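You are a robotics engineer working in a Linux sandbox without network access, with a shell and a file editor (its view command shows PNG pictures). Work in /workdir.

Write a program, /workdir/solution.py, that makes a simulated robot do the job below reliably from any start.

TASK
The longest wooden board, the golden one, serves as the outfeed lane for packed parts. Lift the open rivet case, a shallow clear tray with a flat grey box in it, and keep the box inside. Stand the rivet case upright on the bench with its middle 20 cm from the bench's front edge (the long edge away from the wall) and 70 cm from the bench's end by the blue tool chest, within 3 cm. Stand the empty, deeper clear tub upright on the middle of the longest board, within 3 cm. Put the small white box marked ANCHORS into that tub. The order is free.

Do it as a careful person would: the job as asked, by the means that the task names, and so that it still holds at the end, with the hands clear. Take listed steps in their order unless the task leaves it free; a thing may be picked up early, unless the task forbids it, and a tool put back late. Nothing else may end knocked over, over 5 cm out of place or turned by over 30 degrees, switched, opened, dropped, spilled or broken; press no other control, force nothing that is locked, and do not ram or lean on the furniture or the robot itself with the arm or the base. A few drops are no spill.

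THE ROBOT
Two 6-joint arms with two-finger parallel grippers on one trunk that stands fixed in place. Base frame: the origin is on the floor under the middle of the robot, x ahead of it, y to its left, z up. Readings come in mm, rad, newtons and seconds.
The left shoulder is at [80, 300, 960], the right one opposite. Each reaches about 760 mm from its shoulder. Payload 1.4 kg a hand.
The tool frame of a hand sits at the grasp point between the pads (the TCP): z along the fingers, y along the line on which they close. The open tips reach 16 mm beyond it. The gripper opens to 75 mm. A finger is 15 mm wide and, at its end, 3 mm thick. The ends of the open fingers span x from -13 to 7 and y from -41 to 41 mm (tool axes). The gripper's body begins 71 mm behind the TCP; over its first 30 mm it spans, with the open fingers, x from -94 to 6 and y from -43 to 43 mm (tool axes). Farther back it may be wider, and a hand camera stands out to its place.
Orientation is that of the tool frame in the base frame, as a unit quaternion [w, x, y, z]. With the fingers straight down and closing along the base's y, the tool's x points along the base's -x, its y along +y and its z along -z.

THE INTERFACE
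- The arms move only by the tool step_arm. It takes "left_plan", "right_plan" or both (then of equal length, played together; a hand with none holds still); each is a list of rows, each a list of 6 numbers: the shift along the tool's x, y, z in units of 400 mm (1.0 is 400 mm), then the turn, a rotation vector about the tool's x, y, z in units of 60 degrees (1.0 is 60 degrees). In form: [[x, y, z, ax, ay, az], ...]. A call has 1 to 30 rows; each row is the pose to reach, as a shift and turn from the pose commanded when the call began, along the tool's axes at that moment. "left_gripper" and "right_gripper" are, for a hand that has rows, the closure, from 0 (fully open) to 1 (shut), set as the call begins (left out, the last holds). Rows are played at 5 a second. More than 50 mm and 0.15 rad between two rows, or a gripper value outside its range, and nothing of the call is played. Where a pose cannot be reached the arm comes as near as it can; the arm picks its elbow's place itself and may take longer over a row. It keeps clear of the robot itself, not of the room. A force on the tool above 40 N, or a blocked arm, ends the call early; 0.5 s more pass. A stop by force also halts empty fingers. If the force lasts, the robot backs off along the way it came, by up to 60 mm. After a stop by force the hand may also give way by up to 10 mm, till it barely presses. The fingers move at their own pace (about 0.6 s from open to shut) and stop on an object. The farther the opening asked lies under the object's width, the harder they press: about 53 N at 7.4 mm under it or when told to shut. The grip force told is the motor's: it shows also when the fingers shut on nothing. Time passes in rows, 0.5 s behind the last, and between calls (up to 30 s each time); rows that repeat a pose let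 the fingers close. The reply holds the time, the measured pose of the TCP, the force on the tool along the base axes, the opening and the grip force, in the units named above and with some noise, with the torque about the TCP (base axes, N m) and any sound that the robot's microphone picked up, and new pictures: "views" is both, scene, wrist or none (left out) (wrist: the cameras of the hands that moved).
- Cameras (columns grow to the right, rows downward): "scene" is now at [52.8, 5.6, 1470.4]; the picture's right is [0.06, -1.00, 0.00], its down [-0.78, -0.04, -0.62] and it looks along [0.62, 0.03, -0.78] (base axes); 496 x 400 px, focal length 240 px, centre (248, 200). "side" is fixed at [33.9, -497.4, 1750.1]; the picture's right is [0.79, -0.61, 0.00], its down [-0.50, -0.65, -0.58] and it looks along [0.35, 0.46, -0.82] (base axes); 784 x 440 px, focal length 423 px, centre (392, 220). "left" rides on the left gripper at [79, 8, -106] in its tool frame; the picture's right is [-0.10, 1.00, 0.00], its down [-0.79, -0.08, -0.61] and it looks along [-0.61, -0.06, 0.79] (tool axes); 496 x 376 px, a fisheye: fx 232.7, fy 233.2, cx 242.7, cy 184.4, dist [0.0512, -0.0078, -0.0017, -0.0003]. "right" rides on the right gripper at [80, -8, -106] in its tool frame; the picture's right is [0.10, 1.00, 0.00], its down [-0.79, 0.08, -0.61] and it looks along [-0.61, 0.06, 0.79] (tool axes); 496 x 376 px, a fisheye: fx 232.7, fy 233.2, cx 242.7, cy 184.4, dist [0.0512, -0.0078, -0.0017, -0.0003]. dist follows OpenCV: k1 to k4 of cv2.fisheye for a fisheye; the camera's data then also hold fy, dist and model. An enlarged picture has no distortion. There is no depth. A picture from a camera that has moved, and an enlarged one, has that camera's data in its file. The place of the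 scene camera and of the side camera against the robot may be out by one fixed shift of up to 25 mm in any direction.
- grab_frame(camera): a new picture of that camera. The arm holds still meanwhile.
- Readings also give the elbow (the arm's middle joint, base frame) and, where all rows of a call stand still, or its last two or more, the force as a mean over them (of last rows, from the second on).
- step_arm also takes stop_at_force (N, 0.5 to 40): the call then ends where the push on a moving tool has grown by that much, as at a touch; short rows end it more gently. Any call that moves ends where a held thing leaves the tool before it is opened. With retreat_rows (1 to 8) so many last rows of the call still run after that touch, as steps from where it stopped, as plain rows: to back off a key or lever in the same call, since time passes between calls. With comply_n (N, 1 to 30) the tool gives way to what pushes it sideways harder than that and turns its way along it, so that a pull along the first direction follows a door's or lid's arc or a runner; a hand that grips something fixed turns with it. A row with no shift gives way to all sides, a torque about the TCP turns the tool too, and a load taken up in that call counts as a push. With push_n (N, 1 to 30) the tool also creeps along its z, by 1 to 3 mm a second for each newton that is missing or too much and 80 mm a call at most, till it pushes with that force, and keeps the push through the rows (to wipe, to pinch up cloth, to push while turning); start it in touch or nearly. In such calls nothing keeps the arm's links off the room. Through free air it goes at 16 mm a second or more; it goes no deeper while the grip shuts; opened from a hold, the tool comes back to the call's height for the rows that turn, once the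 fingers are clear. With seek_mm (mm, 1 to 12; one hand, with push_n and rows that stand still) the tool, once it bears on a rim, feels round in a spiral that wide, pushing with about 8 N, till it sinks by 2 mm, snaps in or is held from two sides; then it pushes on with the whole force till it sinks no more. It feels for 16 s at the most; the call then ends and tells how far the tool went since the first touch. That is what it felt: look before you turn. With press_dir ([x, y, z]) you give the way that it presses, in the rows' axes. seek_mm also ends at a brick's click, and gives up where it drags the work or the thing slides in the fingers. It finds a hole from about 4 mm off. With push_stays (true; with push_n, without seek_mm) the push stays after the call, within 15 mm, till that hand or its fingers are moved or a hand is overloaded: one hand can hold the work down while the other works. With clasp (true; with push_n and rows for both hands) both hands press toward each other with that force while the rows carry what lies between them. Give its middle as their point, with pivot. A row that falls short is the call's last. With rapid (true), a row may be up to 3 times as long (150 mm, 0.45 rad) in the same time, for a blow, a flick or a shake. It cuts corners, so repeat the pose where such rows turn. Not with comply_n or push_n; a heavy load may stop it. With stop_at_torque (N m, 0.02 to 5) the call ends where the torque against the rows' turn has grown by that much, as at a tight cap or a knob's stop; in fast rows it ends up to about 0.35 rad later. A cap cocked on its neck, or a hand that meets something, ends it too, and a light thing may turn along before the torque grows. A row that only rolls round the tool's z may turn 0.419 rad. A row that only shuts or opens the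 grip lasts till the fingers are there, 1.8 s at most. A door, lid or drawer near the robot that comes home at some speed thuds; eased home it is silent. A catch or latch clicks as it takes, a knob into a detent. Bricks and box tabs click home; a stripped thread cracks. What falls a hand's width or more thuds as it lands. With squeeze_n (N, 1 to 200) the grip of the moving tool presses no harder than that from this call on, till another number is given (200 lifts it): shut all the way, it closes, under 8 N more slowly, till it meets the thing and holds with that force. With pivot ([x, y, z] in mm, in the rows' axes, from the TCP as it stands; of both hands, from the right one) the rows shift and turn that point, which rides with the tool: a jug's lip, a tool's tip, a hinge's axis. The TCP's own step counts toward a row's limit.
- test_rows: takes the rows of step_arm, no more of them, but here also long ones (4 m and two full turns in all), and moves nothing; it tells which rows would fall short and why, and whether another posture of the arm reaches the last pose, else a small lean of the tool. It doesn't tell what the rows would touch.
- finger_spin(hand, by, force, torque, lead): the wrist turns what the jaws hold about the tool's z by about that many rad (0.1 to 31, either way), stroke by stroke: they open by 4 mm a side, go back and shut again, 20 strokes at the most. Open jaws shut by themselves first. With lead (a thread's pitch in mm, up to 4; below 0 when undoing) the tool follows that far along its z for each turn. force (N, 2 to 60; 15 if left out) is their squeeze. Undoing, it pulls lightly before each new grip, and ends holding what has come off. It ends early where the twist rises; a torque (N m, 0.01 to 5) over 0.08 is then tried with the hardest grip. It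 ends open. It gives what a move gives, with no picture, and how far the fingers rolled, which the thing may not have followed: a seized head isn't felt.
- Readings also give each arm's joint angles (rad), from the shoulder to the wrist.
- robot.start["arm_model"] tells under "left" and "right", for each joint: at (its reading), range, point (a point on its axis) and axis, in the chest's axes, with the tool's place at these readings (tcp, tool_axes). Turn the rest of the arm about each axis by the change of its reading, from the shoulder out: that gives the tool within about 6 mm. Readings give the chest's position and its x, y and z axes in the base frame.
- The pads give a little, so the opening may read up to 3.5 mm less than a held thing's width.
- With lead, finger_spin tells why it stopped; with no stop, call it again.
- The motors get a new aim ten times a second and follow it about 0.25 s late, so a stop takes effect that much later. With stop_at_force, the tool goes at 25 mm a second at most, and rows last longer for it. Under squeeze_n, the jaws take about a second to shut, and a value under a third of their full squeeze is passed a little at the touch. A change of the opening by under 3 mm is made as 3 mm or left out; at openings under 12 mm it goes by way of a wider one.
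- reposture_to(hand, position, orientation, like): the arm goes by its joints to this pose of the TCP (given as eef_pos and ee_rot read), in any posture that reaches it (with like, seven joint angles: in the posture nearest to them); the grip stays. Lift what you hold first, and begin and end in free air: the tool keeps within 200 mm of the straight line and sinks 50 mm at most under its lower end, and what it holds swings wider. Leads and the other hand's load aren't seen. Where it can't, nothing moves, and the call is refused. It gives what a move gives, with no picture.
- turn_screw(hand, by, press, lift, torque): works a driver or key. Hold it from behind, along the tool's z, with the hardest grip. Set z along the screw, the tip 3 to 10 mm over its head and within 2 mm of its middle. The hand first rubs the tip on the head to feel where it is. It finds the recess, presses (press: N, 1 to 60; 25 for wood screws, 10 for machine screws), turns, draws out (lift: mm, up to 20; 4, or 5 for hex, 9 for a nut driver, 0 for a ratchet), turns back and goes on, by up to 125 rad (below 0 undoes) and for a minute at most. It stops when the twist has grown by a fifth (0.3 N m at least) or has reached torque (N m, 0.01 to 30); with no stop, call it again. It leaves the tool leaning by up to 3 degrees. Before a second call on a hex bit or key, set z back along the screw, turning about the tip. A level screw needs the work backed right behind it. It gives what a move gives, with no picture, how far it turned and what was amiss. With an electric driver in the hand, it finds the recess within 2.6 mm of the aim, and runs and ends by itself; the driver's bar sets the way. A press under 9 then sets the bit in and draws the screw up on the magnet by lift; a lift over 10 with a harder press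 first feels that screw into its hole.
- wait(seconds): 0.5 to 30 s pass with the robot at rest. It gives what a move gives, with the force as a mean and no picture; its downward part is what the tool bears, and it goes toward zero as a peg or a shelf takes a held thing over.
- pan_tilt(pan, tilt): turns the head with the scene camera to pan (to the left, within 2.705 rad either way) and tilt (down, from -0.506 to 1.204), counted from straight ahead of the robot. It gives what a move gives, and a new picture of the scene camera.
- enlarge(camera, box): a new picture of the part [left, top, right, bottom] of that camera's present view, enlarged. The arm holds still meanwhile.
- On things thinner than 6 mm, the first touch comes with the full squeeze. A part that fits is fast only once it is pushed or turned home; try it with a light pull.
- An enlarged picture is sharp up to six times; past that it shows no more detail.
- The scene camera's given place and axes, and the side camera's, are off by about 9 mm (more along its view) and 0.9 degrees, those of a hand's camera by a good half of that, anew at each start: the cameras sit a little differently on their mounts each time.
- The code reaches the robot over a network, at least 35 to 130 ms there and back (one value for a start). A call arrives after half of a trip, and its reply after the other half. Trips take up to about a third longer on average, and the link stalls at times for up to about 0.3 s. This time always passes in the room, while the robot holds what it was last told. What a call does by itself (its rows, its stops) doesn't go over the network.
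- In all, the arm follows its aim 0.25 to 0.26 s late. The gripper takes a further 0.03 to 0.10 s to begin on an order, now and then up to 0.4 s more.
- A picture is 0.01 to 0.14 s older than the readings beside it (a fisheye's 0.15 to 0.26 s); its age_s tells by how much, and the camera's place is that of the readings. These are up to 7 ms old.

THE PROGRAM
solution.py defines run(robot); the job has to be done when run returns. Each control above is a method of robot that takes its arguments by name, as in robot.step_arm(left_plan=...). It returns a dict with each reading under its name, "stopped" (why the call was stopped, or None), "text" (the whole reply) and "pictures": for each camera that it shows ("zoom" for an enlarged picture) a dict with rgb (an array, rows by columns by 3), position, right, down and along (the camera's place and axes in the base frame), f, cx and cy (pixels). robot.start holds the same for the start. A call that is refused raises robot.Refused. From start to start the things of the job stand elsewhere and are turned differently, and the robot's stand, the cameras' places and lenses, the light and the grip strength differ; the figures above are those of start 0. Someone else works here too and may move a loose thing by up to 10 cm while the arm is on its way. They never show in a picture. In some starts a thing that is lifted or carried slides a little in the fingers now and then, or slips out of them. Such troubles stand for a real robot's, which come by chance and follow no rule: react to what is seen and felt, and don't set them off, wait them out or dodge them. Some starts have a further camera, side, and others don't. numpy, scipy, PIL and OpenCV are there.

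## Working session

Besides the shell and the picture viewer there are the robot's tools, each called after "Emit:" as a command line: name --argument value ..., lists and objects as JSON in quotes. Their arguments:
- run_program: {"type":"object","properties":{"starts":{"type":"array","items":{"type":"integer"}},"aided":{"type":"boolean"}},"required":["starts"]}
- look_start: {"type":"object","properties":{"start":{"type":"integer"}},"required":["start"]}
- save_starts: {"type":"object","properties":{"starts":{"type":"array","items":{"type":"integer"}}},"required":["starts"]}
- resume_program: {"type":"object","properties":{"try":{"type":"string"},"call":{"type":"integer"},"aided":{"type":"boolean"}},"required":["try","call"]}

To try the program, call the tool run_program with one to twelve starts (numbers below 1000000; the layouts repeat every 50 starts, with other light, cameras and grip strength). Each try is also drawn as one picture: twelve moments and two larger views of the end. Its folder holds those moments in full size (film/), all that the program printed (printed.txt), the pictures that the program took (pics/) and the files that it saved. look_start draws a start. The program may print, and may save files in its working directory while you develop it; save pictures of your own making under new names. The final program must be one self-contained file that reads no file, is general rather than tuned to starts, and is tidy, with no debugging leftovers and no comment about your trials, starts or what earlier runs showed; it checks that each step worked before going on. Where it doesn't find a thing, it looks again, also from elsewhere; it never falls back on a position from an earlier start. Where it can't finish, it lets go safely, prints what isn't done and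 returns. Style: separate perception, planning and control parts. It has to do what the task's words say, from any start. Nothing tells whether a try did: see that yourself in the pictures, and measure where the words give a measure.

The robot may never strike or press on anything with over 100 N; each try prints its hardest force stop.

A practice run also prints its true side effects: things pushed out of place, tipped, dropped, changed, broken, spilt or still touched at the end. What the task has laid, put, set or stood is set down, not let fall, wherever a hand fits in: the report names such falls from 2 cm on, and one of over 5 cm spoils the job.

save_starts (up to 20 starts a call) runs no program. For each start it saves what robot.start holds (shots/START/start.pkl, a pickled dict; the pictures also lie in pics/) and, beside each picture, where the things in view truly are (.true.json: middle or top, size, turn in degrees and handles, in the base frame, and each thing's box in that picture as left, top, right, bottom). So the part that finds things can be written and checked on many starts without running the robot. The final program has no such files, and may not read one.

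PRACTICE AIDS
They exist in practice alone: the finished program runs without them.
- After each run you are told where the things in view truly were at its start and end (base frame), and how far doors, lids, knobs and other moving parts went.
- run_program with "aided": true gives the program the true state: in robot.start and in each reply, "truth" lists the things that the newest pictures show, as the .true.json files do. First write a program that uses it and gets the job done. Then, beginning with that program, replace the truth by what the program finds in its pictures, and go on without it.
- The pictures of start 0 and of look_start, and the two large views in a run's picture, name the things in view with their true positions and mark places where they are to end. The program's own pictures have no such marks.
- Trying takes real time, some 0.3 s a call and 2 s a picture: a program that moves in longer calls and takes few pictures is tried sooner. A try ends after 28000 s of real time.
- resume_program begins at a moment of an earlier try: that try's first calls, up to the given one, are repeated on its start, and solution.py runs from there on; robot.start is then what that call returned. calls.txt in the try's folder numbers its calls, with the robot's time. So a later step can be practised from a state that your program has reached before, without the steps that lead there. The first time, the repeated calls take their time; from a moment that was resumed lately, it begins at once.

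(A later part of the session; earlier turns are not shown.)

```bash
cd /workdir; cat src/h_kin.py src/m_control.py
```

```text
# ============================================================================
# Planning
# ============================================================================


def turns_about(axis, angles):
    return Rotation.from_rotvec(np.multiply.outer(angles, axis)).as_matrix()


def wrapped(angle):
    return (angle + np.pi) % (2 * np.pi) - np.pi


class Kinematics:
    """One arm: a swivel, three parallel hinges, and a wrist that swings sideways and rolls."""

    def __init__(self, start, side):
        model = start["arm_model"][side]
        self.joints = [k for k, axis in enumerate(model["axis"]) if norm(axis) > 0.5]
        chest = make_pose(np.array(start["chest axes"]).T, start["chest position"])
        self.rest = np.array(model["at"])[self.joints]
        self.limits = np.array(model["range"])[self.joints]
        self.points = apply(chest, np.array(model["point"])[self.joints])
        self.axes = np.array([chest[:3, :3] @ model["axis"][k] / norm(model["axis"][k]) for k in self.joints])
        self.tool = chest @ make_pose(Rotation.from_matrix(np.array(model["tool_axes"]).T).as_matrix(), model["tcp"])
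        self.base = self.points[0]
        self.wrist = self.points[5] + self.axes[5] * ((self.points[4] - self.points[5]) @ self.axes[5])
        self.outward = np.cross(self.axes[1], [0, 0, 1])

    def forward(self, angles):
        pose = np.eye(4)
        for axis, point, change in zip(self.axes, self.points, angles - self.rest):
            rotation = turn(axis * change)
            pose = pose @ make_pose(rotation, point - rotation @ point)
        return pose @ self.tool

    def in_plane(self, vectors):
        """Vectors of the arm's plane as complex numbers; a hinge's turn adds to their argument."""
        return vectors @ self.outward - 1j * vectors[..., 2]

    def solve(self, poses):
        """Joint angles for a stack of tool poses, and how far (rad) each is from the end of its reach."""
        motion = np.asarray(poses) @ inverse(self.tool)
        wrist = motion[:, :3, :3] @ self.wrist + motion[:, :3, 3] - self.base
        swivel = wrapped(np.arctan2(wrist[:, 1], wrist[:, 0]) - np.arctan2(self.outward[1], self.outward[0]))
        back = turns_about([0, 0, 1], -swivel)
        wrist, rest = np.einsum("nij,nj->ni", back, wrist), back @ motion[:, :3, :3]
        hinge, swing_axis, roll_axis = self.axes[1], self.axes[4], self.axes[5]
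        pointing = rest @ roll_axis
        sense = np.sign(hinge @ np.cross(swing_axis, roll_axis))
        swing = sense * (np.arcsin(np.clip(pointing @ hinge, -1, 1)) - np.arcsin(roll_axis @ hinge))
        pitch = np.angle(self.in_plane(pointing) / self.in_plane(roll_axis))
        before, after = hinge @ rest, hinge @ turns_about(swing_axis, swing)
        roll = np.arctan2(np.cross(before, after) @ roll_axis,
                          (before * after).sum(1) - (before @ roll_axis) * (after @ roll_axis))
        shoulder, elbow, knuckle, centre = self.in_plane(np.vstack([self.points[1:4], self.wrist]) - self.base)
        upper, fore = elbow - shoulder, knuckle - elbow
        span = self.in_plane(wrist) - (centre - knuckle) * np.exp(1j * pitch) - shoulder
        cosine = (abs(span) ** 2 - abs(upper) ** 2 - abs(fore) ** 2) / (2 * abs(upper) * abs(fore))
        bend = np.arccos(np.clip(cosine, -1, 1))
        bending = bend - np.angle(fore / upper)
        lean = np.angle(span / (upper + fore * np.exp(1j * bending)))
        angles = self.rest + np.c_[swivel * self.axes[0, 2], lean, bending, pitch - lean - bending, swing, roll]
        angles[:, [0, 3, 5]] = wrapped(angles[:, [0, 3, 5]])
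        room = np.minimum(angles - self.limits[:, 0], self.limits[:, 1] - angles).min(1)
        return angles, np.minimum(room, 0.4 * (bend - 0.3))


def hand_pose(position, heading, tilt):
    """Fingers down, closing across the heading, then leaned so that they point toward the heading."""
    return make_pose(turn([0, 0, heading]) @ turn([0, -tilt, 0]) @ np.diag([-1.0, 1.0, -1.0]), position)


# ============================================================================
# Control
# ============================================================================


class Trouble(Exception):
    """A step did not go as planned; the job goes on from a fresh look at the bench."""


class Head:
    """The head camera, with the error of its mount taken out once that is known."""
    TILT = 0.85

    def __init__(self, robot):
        self.robot, self.mount, self.frame = robot, np.eye(4), None

    def view_of(self, picture):
        view = View.of(picture)
        return replace(view, pose=view.pose @ self.mount)

    def look(self, pan):
        self.frame = View.of(self.robot.pan_tilt(pan=pan, tilt=self.TILT)["pictures"]["scene"])
        return replace(self.frame, pose=self.frame.pose @ self.mount)

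    def correct(self, correction):
        pose = self.frame.pose @ self.mount
        self.mount = self.mount @ inverse(pose) @ correction @ pose

    def scan(self, outline, f):
        """A stitched view, of focal length f, of the convex patch round these points."""
        patch = cv2.convexHull(self.frame.project(outline).astype(np.float32))
        size = np.array(self.frame.size, float)
        low, high = np.clip(patch[:, 0].min(0), 0, size), np.clip(patch[:, 0].max(0), 0, size)
        tile = np.rint(size * self.frame.f / f)
        counts = np.maximum(np.ceil((high - low - 3) / (tile - 3)), 1).astype(int)
        starts = [np.linspace(a, b - span, n) if n > 1 else [(a + b - span) / 2]
                  for a, b, span, n in zip(low, high, tile, counts)]
        tiles = []
        for corner in itertools.product(*starts):
            corner = np.rint(np.clip(corner, 0, size - tile))
            square = (corner + tile * [[0, 0], [1, 0], [1, 1], [0, 1]]).astype(np.float32)
            if cv2.intersectConvexConvex(patch, square)[0] > 0.03 * min(tile.prod(), cv2.contourArea(patch)):
                box = [int(v) for v in (*corner, *(corner + tile))]
                tiles.append(self.view_of(self.robot.enlarge(camera="scene", box=box)["pictures"]["zoom"]))
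        return stitch(tiles)


class Arm:
    """Moves one hand in the bench's frame, making up for joint friction and for what its readings are off by."""
    SLACK = np.radians([0.23, 0.6, 0.46, 0.3, 0.29, 0.32])
    SHOULDER_LIFT = np.array([0, -0.22, 0, 0, 0, 0])

    def __init__(self, robot, side):
        self.robot, self.side = robot, side
        self.kinematics = Kinematics(robot.start, side)
        self.reply = robot.start
        self.command = self.measured
        self.sag = np.zeros(6)
        self.shift, self.offset, self.mount = np.zeros(3), np.eye(4), None

    @property
    def measured(self):
        w, x, y, z = self.reply[self.side + "_ee_rot"]
        return make_pose(Rotation.from_quat([x, y, z, w]).as_matrix(), self.reply[self.side + "_eef_pos"])

    @property
    def pose(self):
        return shifted(self.measured @ self.offset, self.shift)

    @property
    def opening(self):
        return self.reply[self.side + "_grip_width"]

    @property
    def squeezes(self):
        """Whether the fingers press on something between them."""
        return self.opening > 0.6 and self.reply[self.side + "_grasp_force"] > 10

    @property
    def angles(self):
        return self.kinematics.solve([self.measured])[0][0]

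    def solve(self, poses):
        return self.kinematics.solve(make_pose(None, -self.shift) @ np.asarray(poses) @ inverse(self.offset))

    def anchor(self, true_pose):
        self.offset = inverse(self.measured) @ shifted(true_pose, -self.shift)

    def picture(self, box):
        """An enlarged picture of the hand camera, posed in the tool frame."""
        view = View.of(self.robot.enlarge(camera=self.side, box=box)["pictures"]["zoom"])
        return replace(view, pose=inverse(self.measured) @ view.pose if self.mount is None else self.mount)

    def play(self, commands, **options):
        """Sends commanded poses as rows."""
        rows = []
        for before, command in zip([self.command] + commands, commands):
            rows += straight(before, command, 45, 0.14)
        for first in range(0, len(rows), 30):
            part = rows[first:first + 30]
            steps = [inverse(self.command) @ command for command in part]
            plan = [[*(step[:3, 3] / 400).tolist(), *(turn_vector(step) / np.radians(60)).tolist()] for step in steps]
            try:
                self.reply = self.robot.step_arm(**{self.side + "_plan": plan}, **options)
            except self.robot.Refused as refusal:
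                raise Trouble(f"the {self.side} arm refused a move: {refusal}") from None
            self.command = part[-1]
            if self.reply["stopped"] or "out of reach" in self.reply["text"]:
                self.command = self.measured
                raise Trouble((self.reply["stopped"] or f"out of the {self.side} arm's reach").split(";")[0])

    def follow_angles(self, path, free=True, **options):
        """Plays joint positions, each joint led by its slack; after a free move the sag is estimated anew."""
        now = self.angles
        senses, commands = np.zeros(6), []
        for k, angles in enumerate(path):
            ahead = path[min(k + 3, len(path) - 1)] - (path[k - 1] if k else now)
            senses = np.where(np.abs(ahead) > np.radians(0.05), np.sign(ahead), senses)
            commands.append(self.kinematics.forward(angles + self.sag + senses * self.SLACK))
        self.play(commands + commands[-1:] * 2, **options)
        if free:
            self.sag += 0.25 * np.clip(path[-1] - self.angles, -2 * self.SLACK, 2 * self.SLACK)

    def follow(self, poses, free=True):
        path, room = self.solve(poses)
        if room.min() < -0.03:
            raise Trouble(f"the {self.side} arm cannot reach along its way")
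        self.follow_angles(path, free)

    def glide(self, *targets, step=12, free=True):
        """Goes straight from target to target, by this many mm a row."""
        self.follow([pose for start, end in zip((self.pose, *targets), targets) for pose in straight(start, end, step)], free)

    def miss(self, target):
        """How far the hand is from a target: along the fingers' heading, across them, and above it."""
        across, error = target[:3, 1], self.pose[:3, 3] - target[:3, 3]
        return np.array([error @ np.cross(across, [0, 0, 1]), error @ across, error[2]])

    def settle(self, target, within):
        for _ in range(8):
            if np.all(np.abs(self.miss(target)) <= within):
                break
            self.glide(target, step=4)

    def lower(self, target):
        """Goes down gently, the last of the way in small steps; tells how far above the target the hand has stopped."""
        for aim in (3, 0, -2):
            self.glide(raised(target, aim), step=5, free=False)
            if not 2.5 < self.miss(target)[2] < 12:
                break
        TRACE('lower', aim, self.miss(target))
        return self.miss(target)[2]

    def lift(self, height):
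        target = raised(self.pose, height)
        self.glide(target, step=6)
        self.settle(target, (8, 8, 5))

    def swing(self, *stops, **options):
        """Goes by the joints from stop to stop."""
        path = []
        for start, end in zip((self.angles, *stops), stops):
            count = int(np.ceil(np.abs(end - start).max() / 0.06)) + 1
            path += [start + share * (end - start) for share in (1 - np.cos(np.pi * np.arange(1, count + 1) / count)) / 2]
        self.follow_angles(path, **options)

    def closure(self, opening):
        return {self.side + "_gripper": float(np.clip(1 - opening / FULL_OPENING, 0, 1))}

    def grip(self, opening):
        self.play([self.command] * 5, **self.closure(opening))

    def come_to(self, target, opening):
        """From the side, and last from above."""
        angles = self.solve([target])[0][0]
        self.swing(angles + self.SHOULDER_LIFT, angles, **self.closure(opening))

    def stow(self, *by_way_of):
        """Out to the side, where the head camera has the bench in full view."""
        sign = 1 if self.side == "left" else -1
        rest = hand_pose(self.kinematics.base * [1, 1, 0] + [100, sign * 250, 1080], sign * 1.2, 0.44)
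        self.swing(*by_way_of, self.kinematics.solve([rest])[0][0])

    def withdraw(self):
        self.stow(self.angles + self.SHOULDER_LIFT)

    def rise(self):
        """From the starting pose to above the bench's level, leaning the hand as far as that takes."""
        for tilt in (0.3, 0.45, 0.6):
            target = hand_pose([*self.pose[:2, 3] - [20, 0], 1060], 0, tilt)
            if self.solve(straight(self.pose, target, 20))[1].min() > 0:
                break
        self.glide(target, step=25)
```

```bash
cd /workdir; cat src/n_job.py; cat exp/rec.py
```

```text
@dataclass
class Hold:
    """A move under way: the hand's pose in the frame of what it holds, and for a printed box the first view of it."""
    move: Move
    local: np.ndarray
    first_sight: tuple = None

    @property
    def thing(self):
        return Thing(self.move.thing.shape, self.move.arm.pose @ inverse(self.local))


class Job:
    """Looks, plans one move, makes it, and looks again, till all stands where it should."""
    PANS = (0.2, -0.3, 0.7)
    WIDE, TIPS = [63, 0, 423, 240], [153, 120, 333, 220]
    STRETCH = 5
    MAX_MOVES = 18

    def __init__(self, robot):
        self.head = Head(robot)
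        self.arms = [Arm(robot, side) for side in ("left", "right")]
        self.bench = self.speckles = self.planner = None
        self.things = {}

    # ---- getting to know the place

    def chart_bench(self):
        for pan in self.PANS:
            board = spot_board(self.head.look(pan), 930)
            if board is not None:
                break
        else:
            raise Trouble("the golden board is not in sight")
        view = self.head.scan([board[:3, 3] + [x, y, 0] for x in (-280, 110) for y in (-260, 260)], 1000)
        correction, fit = level_on_board(view, board)
        self.head.correct(correction)
        front = find_front_edge(replace(view, pose=correction @ view.pose), fit.pose)
        if front is None:
            raise Trouble("the bench's front edge is not in sight")
        for other in (pan, 0.7, -0.7):
            end = find_bench_end(self.head.look(other), front)
            if end:
                break
        else:
            raise Trouble("the bench's end by the tool chest is not in sight")
        self.bench, self.pan = Bench(front, *end, Thing(BOARD, fit.pose)), pan
        area = self.area(0)
        self.speckles = SpeckleMap(self.bench.z, area.min(0)[:2], area.max(0)[:2])
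        self.planner = Planner(self.arms, self.bench, self.speckles)

    def area(self, spare):
        """The corners of the part of the bench on which the job is done."""
        inward = inverse(self.bench.front)
        board, goal = apply(inward, [self.bench.board.pose[:3, 3], self.bench.spot(CASE_FROM_FRONT, CASE_FROM_END)])[:, 1]
        sides = min(board - 330, goal - 240) - spare, max(board + 330, goal + 240) + spare
        return apply(self.bench.front, [[x, y, 0] for x in (-25, self.bench.strip + 50 + spare) for y in sides])

    def survey(self):
        """Finds the things anew; for those that are missing it looks farther round, with the head turned."""
        self.things = {}
        for spare, pan in zip((0, 200, 200), (self.pan, self.pan - 0.5, self.pan + 0.5)):
            overview = self.head.look(pan)
            view = self.head.scan(self.area(spare), 1000)
            if spare == 0:
                self.bench.board.pose = refind_board(overview, view, self.bench.board.pose)
            for name, thing in find_things(view, self.bench).items():
                self.things.setdefault(name, thing)
            if spare == 0:
                self.speckles.add(view, Backdrop.of(view, self.bench, self.things.values()))
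            if len(self.things) == 4:
                break
        NOTE('survey', things={k: (t.shape.height, t.pose) for k, t in self.things.items()}, board=self.bench.board.pose, front=self.bench.front, mount=self.head.mount)

    def calibrate(self, arm):
        """Over bare bench, learns how the camera sits on the hand and where the hand truly is."""
        stations = []
        for along in np.arange(-300, 301, 40):
            spot = apply(self.bench.front, [35, apply(inverse(self.bench.front), arm.kinematics.base)[1] + along, 120])
            poses = [hand_pose(spot, yaw_of(self.bench.front), tilt) for tilt in np.radians(np.arange(18, 44, 3))]
            pose = next((pose for pose, room in zip(poses, arm.solve(poses)[1]) if room > 0.1), None)
            if pose is not None:
                ground = spot + lattice((0, -120, 0), (220, 120, 0), 20)
                stations.append((self.speckles.share_known(ground) - abs(along) / 3000, pose))
        stowed = True
        for _, pose in sorted(stations, key=lambda station: -station[0])[:8:2]:
            arm.come_to(pose, FULL_OPENING) if stowed else arm.glide(pose, step=25)
            stowed = False
            if arm.mount is None:
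                arm.mount = camera_mount(arm.picture(self.TIPS), arm.opening)
            if arm.mount is not None and self.look(arm, 45)[2]:
                position = arm.pose
                arm.shift = position[:3, 3] - arm.measured[:3, 3]
                arm.anchor(position)
                return arm.withdraw()
        arm.withdraw()
        raise Trouble(f"the {arm.side} hand camera cannot make out where it is")

    # ---- watching

    def with_held(self, held):
        """All things, with the one in the hand where it is now."""
        return list((Planner.after(self.things, held.shape.name, held.pose) if held else self.things).values())

    def look(self, arm, reach=20, held=None):
        """A view from the hand and its backdrop; the hand's place is corrected by it if the bench shows."""
        view = replace(without_hand(arm.picture(self.WIDE), arm.opening), pose=arm.pose @ arm.mount)
        things = self.with_held(held)
        pose = self.speckles.locate(view, Backdrop.of(view, self.bench, things), reach)
        before = arm.pose
        if pose is not None:
            arm.anchor(pose @ inverse(arm.mount))
            view = replace(view, pose=pose)
        NOTE('look', side=arm.side, mount=arm.mount, pose=view.pose, before=before, hand=arm.pose, opening=arm.opening, found=pose is not None, held=held and (held.shape.name, held.pose))
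        TRACE('look', difference(arm.pose, before) * [1, 1, 1, 57, 57, 57])
        return view, Backdrop.of(view, self.bench, things), pose is not None

    def check_unmoved(self, but=None):
        """Makes sure by the head camera that all is still where the last survey found it."""
        view = self.head.look(self.pan)
        backdrop = Backdrop.of(view, self.bench, self.things.values())
        for thing in (self.bench.board, *self.things.values()):
            if (thing is self.bench.board or not (but and thing.overlaps(but))) and has_left(view, backdrop, thing):
                raise Trouble(f"the {thing.shape.name} has been moved")

    def sight(self, arm, thing, held=None):
        """The thing's pose as the hand camera sees it; where too little bench shows, the hand is placed by the thing."""
        view, backdrop, located = self.look(arm, held=held)
        others = [other for other in self.with_held(held) if not other.overlaps(thing)]
        fit = refit(view, backdrop, thing, others + [held] * bool(held), [4, 4, 0 if located else 4, 0, 0, 0.03], (12, 7, 3, 3))
        TRACE('sight', fit.support, fit.seen, difference(fit.pose, thing.pose) * [1, 1, 1, 57, 57, 57])
        NOTE('sight', name=thing.shape.name, prior=thing.pose, pose=fit.pose, support=fit.support, seen=fit.seen)
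        pose = fit.pose if fit.support > 0.5 else thing.pose
        if has_left(view, backdrop, Thing(thing.shape, pose)):
            raise Trouble(f"the {thing.shape.name} has been moved")
        if located:
            return pose
        arm.anchor(thing.pose @ inverse(pose) @ arm.pose)
        return thing.pose

    def check_hold(self, hold):
        """Makes sure that the thing is in the hand, and notes how it sits there now."""
        arm, shape = hold.move.arm, hold.move.thing.shape
        if not arm.squeezes or abs(arm.opening + 1 - hold.move.grasp.width) > 4:
            raise Trouble(f"the {arm.side} hand does not hold what it should")
        view, backdrop, _ = self.look(arm, held=hold.thing)
        to_tool = inverse(arm.pose)
        view, expected = replace(view, pose=arm.mount), Thing(shape, inverse(hold.local))
        if hold.first_sight:
            pose = follow_print(hold.first_sight[0], view, hold.first_sight[1])
        else:
            others = [Thing(other.shape, to_tool @ other.pose) for other in self.with_held(hold.thing)
                      if not other.overlaps(hold.thing)]
            pose = find_in_hand(view, backdrop, expected, others, -to_tool[:3, 2])
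        TRACE('in hand', pose is not None and np.r_[arm.pose[:3, :3] @ difference(pose, expected.pose)[:3], difference(pose, expected.pose)[3:] * 57])
        NOTE('inhand', name=shape.name, prior=expected.pose, pose=pose, hand=arm.pose)
        hold.local = hold.local if pose is None else inverse(pose)
        if shape.name == BOX.name and not hold.first_sight:
            hold.first_sight = view, Thing(shape, inverse(hold.local))

    # ---- handling

    def take(self, move):
        """Closes the hand on the thing."""
        arm, grasp, thing = move.arm, move.grasp, move.thing
        arm.come_to(raised(thing.pose @ grasp.local, grasp.entry) @ Planner.HOVER, grasp.opening)
        self.check_unmoved()
        pose = self.sight(arm, thing)
        side_play = np.clip((grasp.opening - grasp.width) / 6 - 0.2, 0.6, 2.0)
        for _ in range(3):
            arm.glide(raised(pose @ grasp.local, grasp.entry))
            self.check_unmoved()
            pose = self.sight(arm, Thing(thing.shape, pose))
            arm.settle(raised(pose @ grasp.local, grasp.entry), (3, side_play, 5))
            TRACE('settled', arm.miss(raised(pose @ grasp.local, grasp.entry)))
            if arm.lower(pose @ grasp.local) < 6:
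                arm.grip(0)
                TRACE('grip', arm.opening, arm.miss(pose @ grasp.local))
                NOTE('grip')
                local, across = inverse(pose) @ arm.pose, grasp.local[:3, 1]
                return Hold(move, shifted(local, across * (across @ (grasp.local[:3, 3] - local[:3, 3]))))
        raise Trouble(f"the fingers do not get down round the {thing.shape.name}")

    def carry(self, hold):
        """Takes the thing to above its goal in short stretches, with a look after each."""
        move = hold.move
        self.check_hold(hold)
        move.arm.glide(move.path[0] @ hold.local, step=6)
        move.arm.settle(move.path[0] @ hold.local, (8, 8, 5))
        stops = [0, *range(len(move.path) - 1, 1, -self.STRETCH)[::-1], len(move.path) - 1]
        for start, end in zip(stops, stops[1:]):
            self.check_hold(hold)
            self.check_unmoved(but=move.thing)
            if end > start:
                move.arm.glide(*(pose @ hold.local for pose in move.path[start:end + 1]), step=20)

    def set_down(self, hold):
        arm, goal = hold.move.arm, hold.move.goal
        arm.settle(hold.move.path[-1] @ hold.local, (4, 4, 12))
        if arm.lower(raised(goal, -2) @ hold.local) > 12:
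            raise Trouble(f"the {hold.thing.shape.name} does not go down at its place")

    def put_into(self, hold, holder):
        """Lowers the thing into a holder, opens a little, and feels that the rising fingers are free of both."""
        arm, grasp = hold.move.arm, hold.move.grasp
        higher = 0
        for _ in range(4):
            seen = Thing(holder.shape, self.sight(arm, holder, hold.thing))
            motion = seen.pose @ inverse(holder.pose)
            above = motion @ hold.move.path[-1] @ hold.local
            arm.settle(above, (2, 1.5, 8))
            TRACE('settled', arm.miss(above))
            release = self.planner.release_pose(arm, seen, motion @ hold.move.goal, hold.local, grasp.release)
            if arm.lower(raised(release, higher)) < 8:
                arm.grip(grasp.release)
                NOTE('released')
                TRACE('released', arm.opening, hold.thing.pose[2, 3] - holder.pose[2, 3] - 4)
                arm.lift(20)
                arm.grip(grasp.width - 14)
                if not arm.squeezes:
                    return
                hold.first_sight, higher = None, higher + 4
            arm.glide(above, step=6)
            self.check_hold(hold)
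        raise Trouble(f"the {hold.thing.shape.name} does not go into the {holder.shape.name}")

    def put_back(self, hold):
        arm, path = hold.move.arm, hold.move.path
        here = int(np.argmin([norm((pose - hold.thing.pose)[:2, 3]) for pose in path]))
        arm.glide(*(pose @ hold.local for pose in path[here::-1]), step=15)
        arm.lower(hold.move.thing.pose @ hold.local)

    def let_go(self, arm, grasp):
        """Opens the hand if it holds something, and takes it up and away."""
        if arm.squeezes:
            arm.grip(max(grasp.release, arm.opening + 4))
        NOTE('released')
        arm.sag = np.zeros(6)
        with suppress(Trouble):
            arm.lift(grasp.entry)
        with suppress(Trouble):
            arm.glide(arm.pose @ Planner.HOVER, step=15)
        arm.withdraw()

    def make(self, move):
        hold = None
        holders = [other for other in self.things.values()
                   if other.overlaps(Thing(move.thing.shape, move.goal)) and not other.overlaps(move.thing)]
        try:
            hold = self.take(move)
            self.carry(hold)
            self.put_into(hold, holders[0]) if holders else self.set_down(hold)
        except Trouble as trouble:
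            print(f"While moving the {move.thing.shape.name}: {trouble}.")
            self.planner.failed.append((move.thing.shape.name, move.arm.side, move.thing.pose @ move.grasp.local))
            if hold and move.arm.squeezes:
                with suppress(Trouble):
                    self.put_back(hold)
        self.let_go(move.arm, move.grasp)

    # ---- the whole job

    def left_to_do(self):
        """The names of the things that are not where they should be, in the order in which to see to them."""
        def stands_at(name, spot, within):
            thing = self.things.get(name)
            return thing is not None and norm(thing.pose[:3, 3] - spot) < within and thing.pose[2, 2] > 0.998

        def lies_in(name, holder):
            return name in self.things and holder in self.things and self.things[name].overlaps(self.things[holder])

        done = {RIVETS.name: lies_in(RIVETS.name, CASE.name),
                CASE.name: stands_at(CASE.name, self.bench.spot(CASE_FROM_FRONT, CASE_FROM_END), 22),
                TUB.name: stands_at(TUB.name, apply(self.bench.board.pose, [0, 0, BOARD.height]), 27),
                BOX.name: lies_in(BOX.name, TUB.name)}
        return [name for name, is_done in done.items() if not is_done]

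    def next_move(self):
        needs = {RIVETS.name: [CASE.name], BOX.name: [TUB.name]}
        for name in self.left_to_do():
            if all(key in self.things for key in [name] + needs.get(name, [])):
                move = self.planner.next_move(self.things, name)
                if move:
                    return move
        return None

    def run(self):
        for arm in self.arms:
            arm.rise()
            arm.stow()
        self.chart_bench()
        self.survey()
        for arm in self.arms:
            self.calibrate(arm)
        for _ in range(self.MAX_MOVES):
            move = self.next_move()
            if move is None:
                break
            SAY(move)
            self.make(move)
            self.survey()


def run(robot):
    job = Job(robot)
    try:
        job.run()
    except Trouble as trouble:
        print(f"Stopped: {trouble}.")
    left = job.left_to_do() if job.bench else [CASE.name, TUB.name, BOX.name]
    print("Not in place: " + ", ".join(left) + "." if left else "All is in place.")


import pickle as _pickle, traceback as _tb
class _Rec:
    def __init__(s, robot):
        s._r=robot; s.start=robot.start; s.Refused=robot.Refused; s.log=[('start',{},robot.start)]
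    def __getattr__(s, name):
        f=getattr(s._r,name)
        def call(**kw):
            r=f(**kw); s.log.append((name,kw,r)); return r
        return call
_LINES=[]
def NOTE(tag, **kw): REC.log.append(('note:'+tag,kw,{}))
def TRACE(*a):
    _LINES.append('%4d   '%sum(not e[0].startswith('note') for e in REC.log[1:])+' '.join(str(np.round(x,2) if isinstance(x,(float,np.floating,np.ndarray)) else x) for x in a))
def SAY(m):
    h=m.thing.pose@m.grasp.local
    TRACE('>>> %s %s t%.0f w%.0f c%.1f %s'%(m.thing.shape.name[:3],m.arm.side[0],np.degrees(np.arccos(-h[2,2])),m.grasp.width,m.cost,np.round(m.goal[:2,3]).tolist()))
    NOTE('move',name=m.thing.shape.name,side=m.arm.side,pose=m.thing.pose,local=m.grasp.local,goal=m.goal,path=m.path)
_print=print
def print(*a):
    TRACE('>>>',*a)
    if not str(a[0]).startswith('While'): _print(*a)
_run=run
def run(robot):
    global REC
    np.set_printoptions(suppress=True,linewidth=200)
    REC=_Rec(robot)
    try: _run(REC)
    except Exception:
        print(_tb.format_exc()[-900:])
    finally:
        _pickle.dump(REC.log,open('log.pkl','wb'));open('trace.txt','w').write('\n'.join(_LINES)+'\n')
```

```bash
cd /workdir; cat src/c_fit.py src/c_gbench.py src/d_locate.py
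```

```text
@dataclass
class Tones:
    """Colour ratios that hardly change with shade: wood is low in blue, white and clear things are not."""
    blue: np.ndarray
    green: np.ndarray
    light: np.ndarray

    @staticmethod
    def of(view, sigma=0.8):
        log = np.log(blur(view.rgb.astype(np.float32), sigma) + 6)
        return Tones(log[..., 2] - log[..., 1], log[..., 1] - log[..., 0], log[..., 1])


def silhouette(view, shape, pose, spacing):
    """Points on the shape's outline as the view sees it (in the shape's frame), and their outward normals."""
    vertices = shape.vertices()
    pixels = view.project(apply(pose, vertices))
    hull = cv2.convexHull(pixels.astype(np.float32), clockwise=False, returnPoints=False).ravel()
    points, normals = [np.zeros((0, 3))], [np.zeros((0, 2))]
    for i, j in zip(hull, np.roll(hull, -1)):
        along = pixels[j] - pixels[i]
        count = min(int(norm(along) / spacing), 80)
        if count and norm(vertices[j] - vertices[i]) > 2 * shape.radius:
            share = (np.arange(count)[:, None] + 1.0) / (count + 1)
            points.append(vertices[i] + share * (vertices[j] - vertices[i]))
            normals.append(np.tile([along[1], -along[0]], (count, 1)) / norm(along))
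    return np.vstack(points), np.vstack(normals)


def cross_sections(image, pixels, normals, offsets, smear=(-1.5, 0.0, 1.5)):
    """The image along each normal, averaged a little sideways."""
    tangents = normals[:, ::-1] * [1, -1]
    return np.mean([sample(image, (pixels + side * tangents)[:, None] + offsets[:, None] * normals[:, None])
                    for side in smear], 0)


def find_steps(field, valid, pixels, normals, reach, least):
    """How far out along each normal the field drops, and whether it does so clearly."""
    offsets = np.arange(-reach - 3, reach + 3.01, 0.5)
    profile = cross_sections(field, pixels, normals, offsets)
    seen = cross_sections(valid.astype(np.float32), pixels, normals, offsets) > 0.99
    drop = profile[:, :-8] + profile[:, 2:-6] - profile[:, 6:-2] - profile[:, 8:]
    drop = np.where(seen[:, :-8] & seen[:, 8:], drop / 2, 0)
    middle = offsets[4:-4]
    rank = drop * (1 - 0.4 * (middle / reach) ** 2)
    best = np.clip(rank[:, 2:-2].argmax(1) + 2, 2, len(middle) - 3)
    rows = np.arange(len(pixels))
    left, peak, right = drop[rows, best - 2], drop[rows, best], drop[rows, best + 2]
    fine = np.clip(0.5 * (left - right) / np.minimum(left - 2 * peak + right, -1e-6), -1, 1)
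    return middle[best] + fine, peak > least, seen[:, len(offsets) // 2 - 5:len(offsets) // 2 + 6].all(1)


@dataclass
class Fit:
    pose: np.ndarray
    support: float
    seen: float


ON_PLANE = np.array([30, 30, 0, 0, 0, 0.5])


def fit_outline(view, field, shape, pose, freedom, reaches=(10, 6, 3, 3), least=0.3, bloom=1.3):
    """Moves a shape till its outline lies on the field's edges.

    freedom is the doubt in each of the pose's six axes, bloom how far (pixels) all edges may show off their place."""
    free = np.flatnonzero(freedom)
    basis = np.eye(6)[free] * np.asarray(freedom, float)[free, None]
    origin, amounts = pose, np.zeros(len(free) + 1)
    support = share_seen = 0.0
    for reach in reaches:
        points, normals = silhouette(view, shape, pose, 4)
        if len(points) < 12:
            return Fit(pose, 0.0, 0.0)
        pixels = view.project(apply(pose, points))
        offsets, clear, seen = find_steps(field, view.valid, pixels, normals, reach, least)
        if clear.sum() < 10:
            return Fit(pose, 0.0, float(seen.mean()))
        edges = (pixels + offsets[:, None] * normals)[clear]

        def misses(values):
            moved = view.project(apply(nudged(origin, values[1:] @ basis), points[clear]))
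            return np.r_[((moved - edges) * normals[clear]).sum(1) + bloom * np.tanh(values[0]), values]

        result = least_squares(misses, amounts, loss="cauchy", f_scale=max(0.6, reach / 5), max_nfev=12)
        amounts, pose = result.x, nudged(origin, result.x[1:] @ basis)
        support = (np.abs(result.fun[:len(edges)]) < 1.5).sum() / max(seen.sum(), len(edges))
        share_seen = seen.mean()
    return Fit(pose, float(support), float(share_seen))


class Chart:
    """A view redrawn on a frame's xy plane: columns run along x, rows along y."""

    def __init__(self, view, frame, low, high, scale):
        xs, ys = np.meshgrid(np.arange(low[0], high[0], scale), np.arange(low[1], high[1], scale))
        self.points = apply(frame, np.dstack([xs, ys, np.zeros_like(xs)]))
        self.pixels = view.project(self.points).astype(np.float32)
        self.valid = self.draw(view.valid.astype(np.float32)) > 0.99

    def draw(self, image):
        return cv2.remap(image, self.pixels, None, cv2.INTER_LINEAR, borderMode=cv2.BORDER_CONSTANT)


def spot_board(view, rough_z):
    """The pose of the long golden board, its height included, from its colour and size."""
    tones = Tones.of(view, 0.6)
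    cell = 5
    chart = Chart(view, flat_pose(0, 0, rough_z, 0), (250, -650), (1000, 650), cell)
    blue, green = chart.draw(tones.blue), chart.draw(tones.green)
    wood = chart.valid & (blue < -0.12) & (green < -0.05)
    if wood.sum() < 2000:
        return None
    golden = np.clip((np.median(blue[wood]) - blue - 0.04) / 0.1, 0, 1) * (green > np.median(green[wood]) - 0.06)
    golden = (golden * chart.valid).astype(np.float32)
    best = (0.0, None, None, None)
    for yaw, scale in itertools.product(np.radians(np.arange(0, 180, 6)), (0.9, 1.0, 1.1)):
        kernel = np.zeros((2, 91, 91), np.uint8)
        for layer, rim in zip(kernel, (0, 40)):
            size = (np.array([BOARD.length, BOARD.width]) * scale + rim) / cell
            cv2.fillConvexPoly(layer, np.rint(cv2.boxPoints(((45, 45), size, np.degrees(yaw)))).astype(np.int32), 1)
        inside, ring = kernel[0].astype(np.float32), (kernel[1] - kernel[0]).astype(np.float32)
        score = cv2.filter2D(golden, -1, inside / inside.sum() - ring / ring.sum(), borderType=cv2.BORDER_CONSTANT)
        _, value, _, (column, row) = cv2.minMaxLoc(score)
        if value > best[0]:
            best = (value, chart.points[row, column], yaw, scale)
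    value, middle, yaw, scale = best
    if value < 0.3:
        return None
    eye = view.pose[:3, 3]
    pose = flat_pose(*(eye + (middle - eye) / scale - [0, 0, BOARD.height / 2]), yaw)
    fit = fit_outline(view, -tones.blue, BOARD, pose, [60, 60, 60, 0, 0, 0.3], (6, 4, 3, 2), 0.05, 0)
    return fit.pose if fit.support > 0.45 else None


def level_on_board(view, board):
    """The correction that makes the head camera see the board lie level, and the board's pose after it."""
    fit = fit_outline(view, -Tones.of(view).blue, BOARD, board, [60, 60, 60, 0.06, 0.06, 0.3], (16, 10, 5, 3, 3), 0.07, 0)
    lean = np.cross(fit.pose[:3, 2], [0, 0, 1])
    eye = view.pose[:3, 3]
    correction = make_pose(turn(lean), eye - turn(lean) @ eye)
    board = correction @ fit.pose
    return correction, replace(fit, pose=flat_pose(*board[:3, 3], yaw_of(board)))


def refind_board(overview, view, last):
    """The board's pose in a sharp view: near where it was last, or else wherever the overview shows it."""
    def fit_from(pose):
        return fit_outline(view, -Tones.of(view).blue, BOARD, pose, ON_PLANE, (16, 10, 5, 3, 3), 0.07, 0)

    fit = fit_from(last)
    spotted = spot_board(overview, last[2, 3] + 10) if fit.support < 0.7 else None
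    if spotted is not None:
        middle = overview.on_plane(overview.project(spotted[:3, 3]), last[2, 3])
        fit = max(fit, fit_from(flat_pose(*middle, yaw_of(spotted))), key=lambda each: each.support)
    TRACE('board', fit.support, difference(fit.pose, last))
    return fit.pose if fit.support > 0.45 else last


def first_drop(chart, image, slopes, half, least):
    """Going along a chart's x: the first line across which it drops, as a point on it and its slope, or None."""
    rows, columns = image.shape
    valid = cv2.erode(chart.valid.astype(np.uint8), np.ones((9, 9), np.uint8)).astype(np.float32)
    kernel = np.r_[np.ones(half), 0, -np.ones(half)] / half
    drops = []
    for slope in slopes:
        shear = np.array([[1, slope, -slope * (rows - 1) / 2], [0, 1, 0]])
        seen, values = (cv2.warpAffine(layer, shear, (columns, rows), flags=cv2.INTER_LINEAR | cv2.WARP_INVERSE_MAP)
                        for layer in (valid, image))
        profile = np.ma.median(np.ma.array(values, mask=seen < 0.99), 0).filled(0)
        drops.append(np.nan_to_num(np.correlate(np.where(seen.mean(0) > 0.3, profile, np.nan), kernel, "valid")))
    drops = np.array(drops)
    if drops.max() < least:
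        return None
    first = int(np.argmax(drops.max(0) >= least))
    near = drops[:, first:first + 2 * half]
    index, column = np.unravel_index(near.argmax(), near.shape)
    return chart.points[rows // 2, first + column + half], slopes[index]


def find_front_edge(view, board):
    """A frame on the bench's front edge (x toward the wall): there the speckled top gives way to a smooth face."""
    chart = Chart(view, flat_pose(*board[:3, 3], np.pi), (BOARD.width / 2, -450), (450, 300), 1.0)
    light = chart.draw(Tones.of(view, 0.5).light)
    grain = np.abs(cv2.GaussianBlur(light, (0, 0), 0.7, sigmaY=1) - cv2.GaussianBlur(light, (0, 0), 0.7, sigmaY=3))
    line = first_drop(chart, np.log(cv2.blur(grain, (1, 15)) + 1e-3), np.radians(np.arange(-6, 6.1, 0.25)), 8, 0.55)
    return line and flat_pose(*line[0], -np.arctan(line[1]))


def find_bench_end(view, front):
    """The point where the front edge meets the end by the blue tool chest, and the way along the edge to it."""
    tones = Tones.of(view, 0.5)
    count, _, stats, middles = cv2.connectedComponentsWithStats((blur(tones.blue, 1.5) > 0.35).astype(np.uint8))
    if count < 2 or stats[1:, cv2.CC_STAT_AREA].max() < 500:
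        return None
    side = np.sign(view.rays(middles[1 + stats[1:, cv2.CC_STAT_AREA].argmax()]) @ front[:3, 1])
    chart = Chart(view, front @ flat_pose(180, 0, 0, side * np.pi / 2), (200, -150), (1600, 150), 2.0)
    warmth = chart.draw(view.rgb[..., 0].astype(np.float32) - view.rgb[..., 2])
    usual = np.maximum(cv2.dilate(blur(warmth, 3), np.ones((1, 41), np.uint8)), 10)
    line = first_drop(chart, warmth / usual, [0.0], 6, 0.35)
    return line and (apply(front, apply(inverse(front), line[0]) * [0, 1, 0]), side * front[:3, 1])


@dataclass
class Bench:
    """front: a frame on the top's front edge, x toward the wall; corner: its end by the chest; outward: the way there."""
    front: np.ndarray
    corner: np.ndarray
    outward: np.ndarray
    board: Thing

    @property
    def z(self):
        return self.front[2, 3]

    def depth(self, points):
        """How far behind the front edge the points lie."""
        return apply(inverse(self.front), points)[..., 0]

    def spot(self, from_front, from_end):
        return self.corner + from_front * self.front[:3, 0] - from_end * self.outward

    @property
    def strip(self):
        """The depth of the working strip, which ends behind the board."""
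        return self.depth(self.board.vertices).max() + 10

    def level(self, points):
        """The height of the wood under the points."""
        return self.z + BOARD.height * self.board.spans(points)


@dataclass
class Backdrop:
    """What a view shows of the wood.

    strip: the pixels that look onto the working strip; benchlike: those of the bench's colour; bare: of these,
    the ones clear of all known things;
    grey: from 0 on bare bench or board to 1 where a white, grey or clear thing stands before them."""
    tones: Tones
    strip: np.ndarray
    benchlike: np.ndarray
    bare: np.ndarray
    grey: np.ndarray

    @staticmethod
    def of(view, bench, things):
        tones, points = Tones.of(view, 0.7), view.ground(bench.z)
        depth, seen = bench.depth(points), view.valid > 0
        near = np.linalg.norm(points - bench.board.pose[:3, 3], axis=-1) < 800
        board = cover(view, bench.board.vertices, -1)
        strip = seen & (board | (near & (depth > -8) & (depth < bench.strip)))
        free = seen & near & (depth > 4)
        for thing in [bench.board, *things]:
            free &= ~cover(view, thing.vertices, 3)
        wooden = free & strip & (tones.blue < -0.1)
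        blue, green = -0.32, -0.26
        if wooden.sum() > 300:
            blue, green = np.median(tones.blue[wooden]), np.median(tones.green[wooden])
        benchlike = (np.abs(blur(tones.blue, 1.5) - blue) < 0.08) & (np.abs(blur(tones.green, 1.5) - green) < 0.1)
        golden = tones.blue[board & seen & (tones.blue < blue - 0.08)]
        wood = np.where(board, np.percentile(golden, 65) if len(golden) > 200 else blue - 0.18, blue).astype(np.float32)
        grey = np.clip((tones.blue - blur(wood, 0.7)) / (0.04 + 0.2 * np.abs(wood)), 0, 1)
        return Backdrop(tones, strip, benchlike, benchlike & free, grey)


class SpeckleMap:
    """The grain of the bare bench top, by which a hand camera tells where it truly is."""
    SCALE = 0.8
    HALF = 16

    def __init__(self, z, low, high):
        self.z, self.low, self.high = z, np.asarray(low, float), np.asarray(high, float)
        self.grain = self.known = None

    def charted(self, view, backdrop):
        """The fine grain in a view, with the shade taken out."""
        chart = Chart(view, flat_pose(0, 0, self.z, 0), self.low, self.high, self.SCALE)
        mask = cv2.erode((chart.draw(backdrop.bare.astype(np.float32)) > 0.9).astype(np.uint8), np.ones((5, 5), np.uint8))
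        light, weight = chart.draw(backdrop.tones.light), mask.astype(np.float32)
        fine, broad = (blur(light * weight, sigma) / np.maximum(blur(weight, sigma), 1e-3) for sigma in (0.9, 5.0))
        return chart, (fine - broad) * weight, mask > 0

    def add(self, view, backdrop):
        _, grain, mask = self.charted(view, backdrop)
        if self.grain is not None:
            grain, mask = np.where(self.known, self.grain, grain), self.known | mask
        self.grain, self.known = grain, mask

    def share_known(self, points):
        """For each row of points, how many lie on bench that was seen bare."""
        return sample(self.known.astype(np.float32), (points[..., :2] - self.low) / self.SCALE).mean(-1)

    def matches(self, view, backdrop, reach):
        """Pixels of the view and the bench points that look like them."""
        chart, grain, mask = self.charted(view, backdrop)
        half, reach = self.HALF, int(reach / self.SCALE)
        filled = cv2.boxFilter((mask & self.known).astype(np.float32), -1, (2 * half + 1,) * 2, borderType=cv2.BORDER_CONSTANT)
        distance = np.linalg.norm(chart.points[::half, ::half] - view.pose[:3, 3], axis=-1)
        coarseness = distance ** 2 / (view.f * max(view.pose[2, 3] - self.z, 1))
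        rows, columns = np.nonzero((filled[::half, ::half] > 0.7) & (coarseness < 5))
        order = np.argsort(coarseness[rows, columns])[:480]
        order = order[::max(1, len(order) // (80 if reach > 20 else 240))]
        padded = np.pad(self.grain, reach + half)
        pixels, points = [], []
        for row, column in zip(rows[order] * half, columns[order] * half):
            patch = grain[max(row - half, 0):row + half + 1, max(column - half, 0):column + half + 1]
            if patch.shape != (2 * half + 1,) * 2:
                continue
            window = padded[row:row + 2 * (reach + half) + 1, column:column + 2 * (reach + half) + 1]
            energy = cv2.matchTemplate(window ** 2, np.ones_like(patch), cv2.TM_CCORR)
            score = cv2.matchTemplate(window, patch, cv2.TM_CCORR) / (np.sqrt(np.abs(energy) + 0.05) * norm(patch) + 1e-9)
            _, best, _, (u, v) = cv2.minMaxLoc(score)
            if best < 0.35 or min(u, v) == 0 or max(u, v) == 2 * reach:
                continue
            fine = [0.5 * (a - b) / min(a - 2 * best + b, -1e-6)
                    for a, b in (score[v, [u - 1, u + 1]], score[[v - 1, v + 1], u])]
            pixels.append(chart.pixels[row, column])
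            points.append(chart.points[row, column] + np.r_[(np.array([u, v]) + fine - reach) * self.SCALE, 0])
        return np.reshape(pixels, (-1, 2)).astype(float), np.reshape(points, (-1, 3))

    def resect(self, view, pixels, points, slack, doubt):
        """The camera pose that most matches agree with, and how many do."""
        if len(pixels) < 10:
            return view.pose, 0
        flat = view.on_plane(pixels, self.z)[:, :2]
        _, agree = cv2.findHomography(flat, points[:, :2], cv2.RANSAC, slack, maxIters=5000, confidence=0.999)
        if agree is None or agree.sum() < 8:
            return view.pose, 0
        agree = agree.ravel() > 0

        def misses(values):
            moved = replace(view, pose=nudged(view.pose, values * doubt))
            return np.r_[(moved.project(points[agree]) - pixels[agree]).ravel(), values]

        result = least_squares(misses, np.zeros(6), loss="soft_l1", f_scale=0.7)
        close = np.hypot(*result.fun[:-6].reshape(-1, 2).T) < 2 * slack
        return nudged(view.pose, result.x * doubt), int(close.sum())

    def locate(self, view, backdrop, reach):
        """The true pose of a camera that is thought to be at view.pose (to within reach on the bench), or None."""
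        doubt = reach * np.array([0.3, 0.3, 0.3, 0.0015, 0.0015, 0.0015])
        for lift in (0, 0.4 * reach, -0.4 * reach):
            trial = replace(view, pose=shifted(view.pose, [0, 0, lift]))
            for span, slack in ((reach, 2.0), (7, 1.2), (3, 0.8)):
                pose, count = self.resect(trial, *self.matches(trial, backdrop, span), slack, doubt)
                trial = replace(trial, pose=pose)
                if count < 8:
                    break
            TRACE('locate', lift, count)
            if count >= 20:
                return trial.pose
        return None
```

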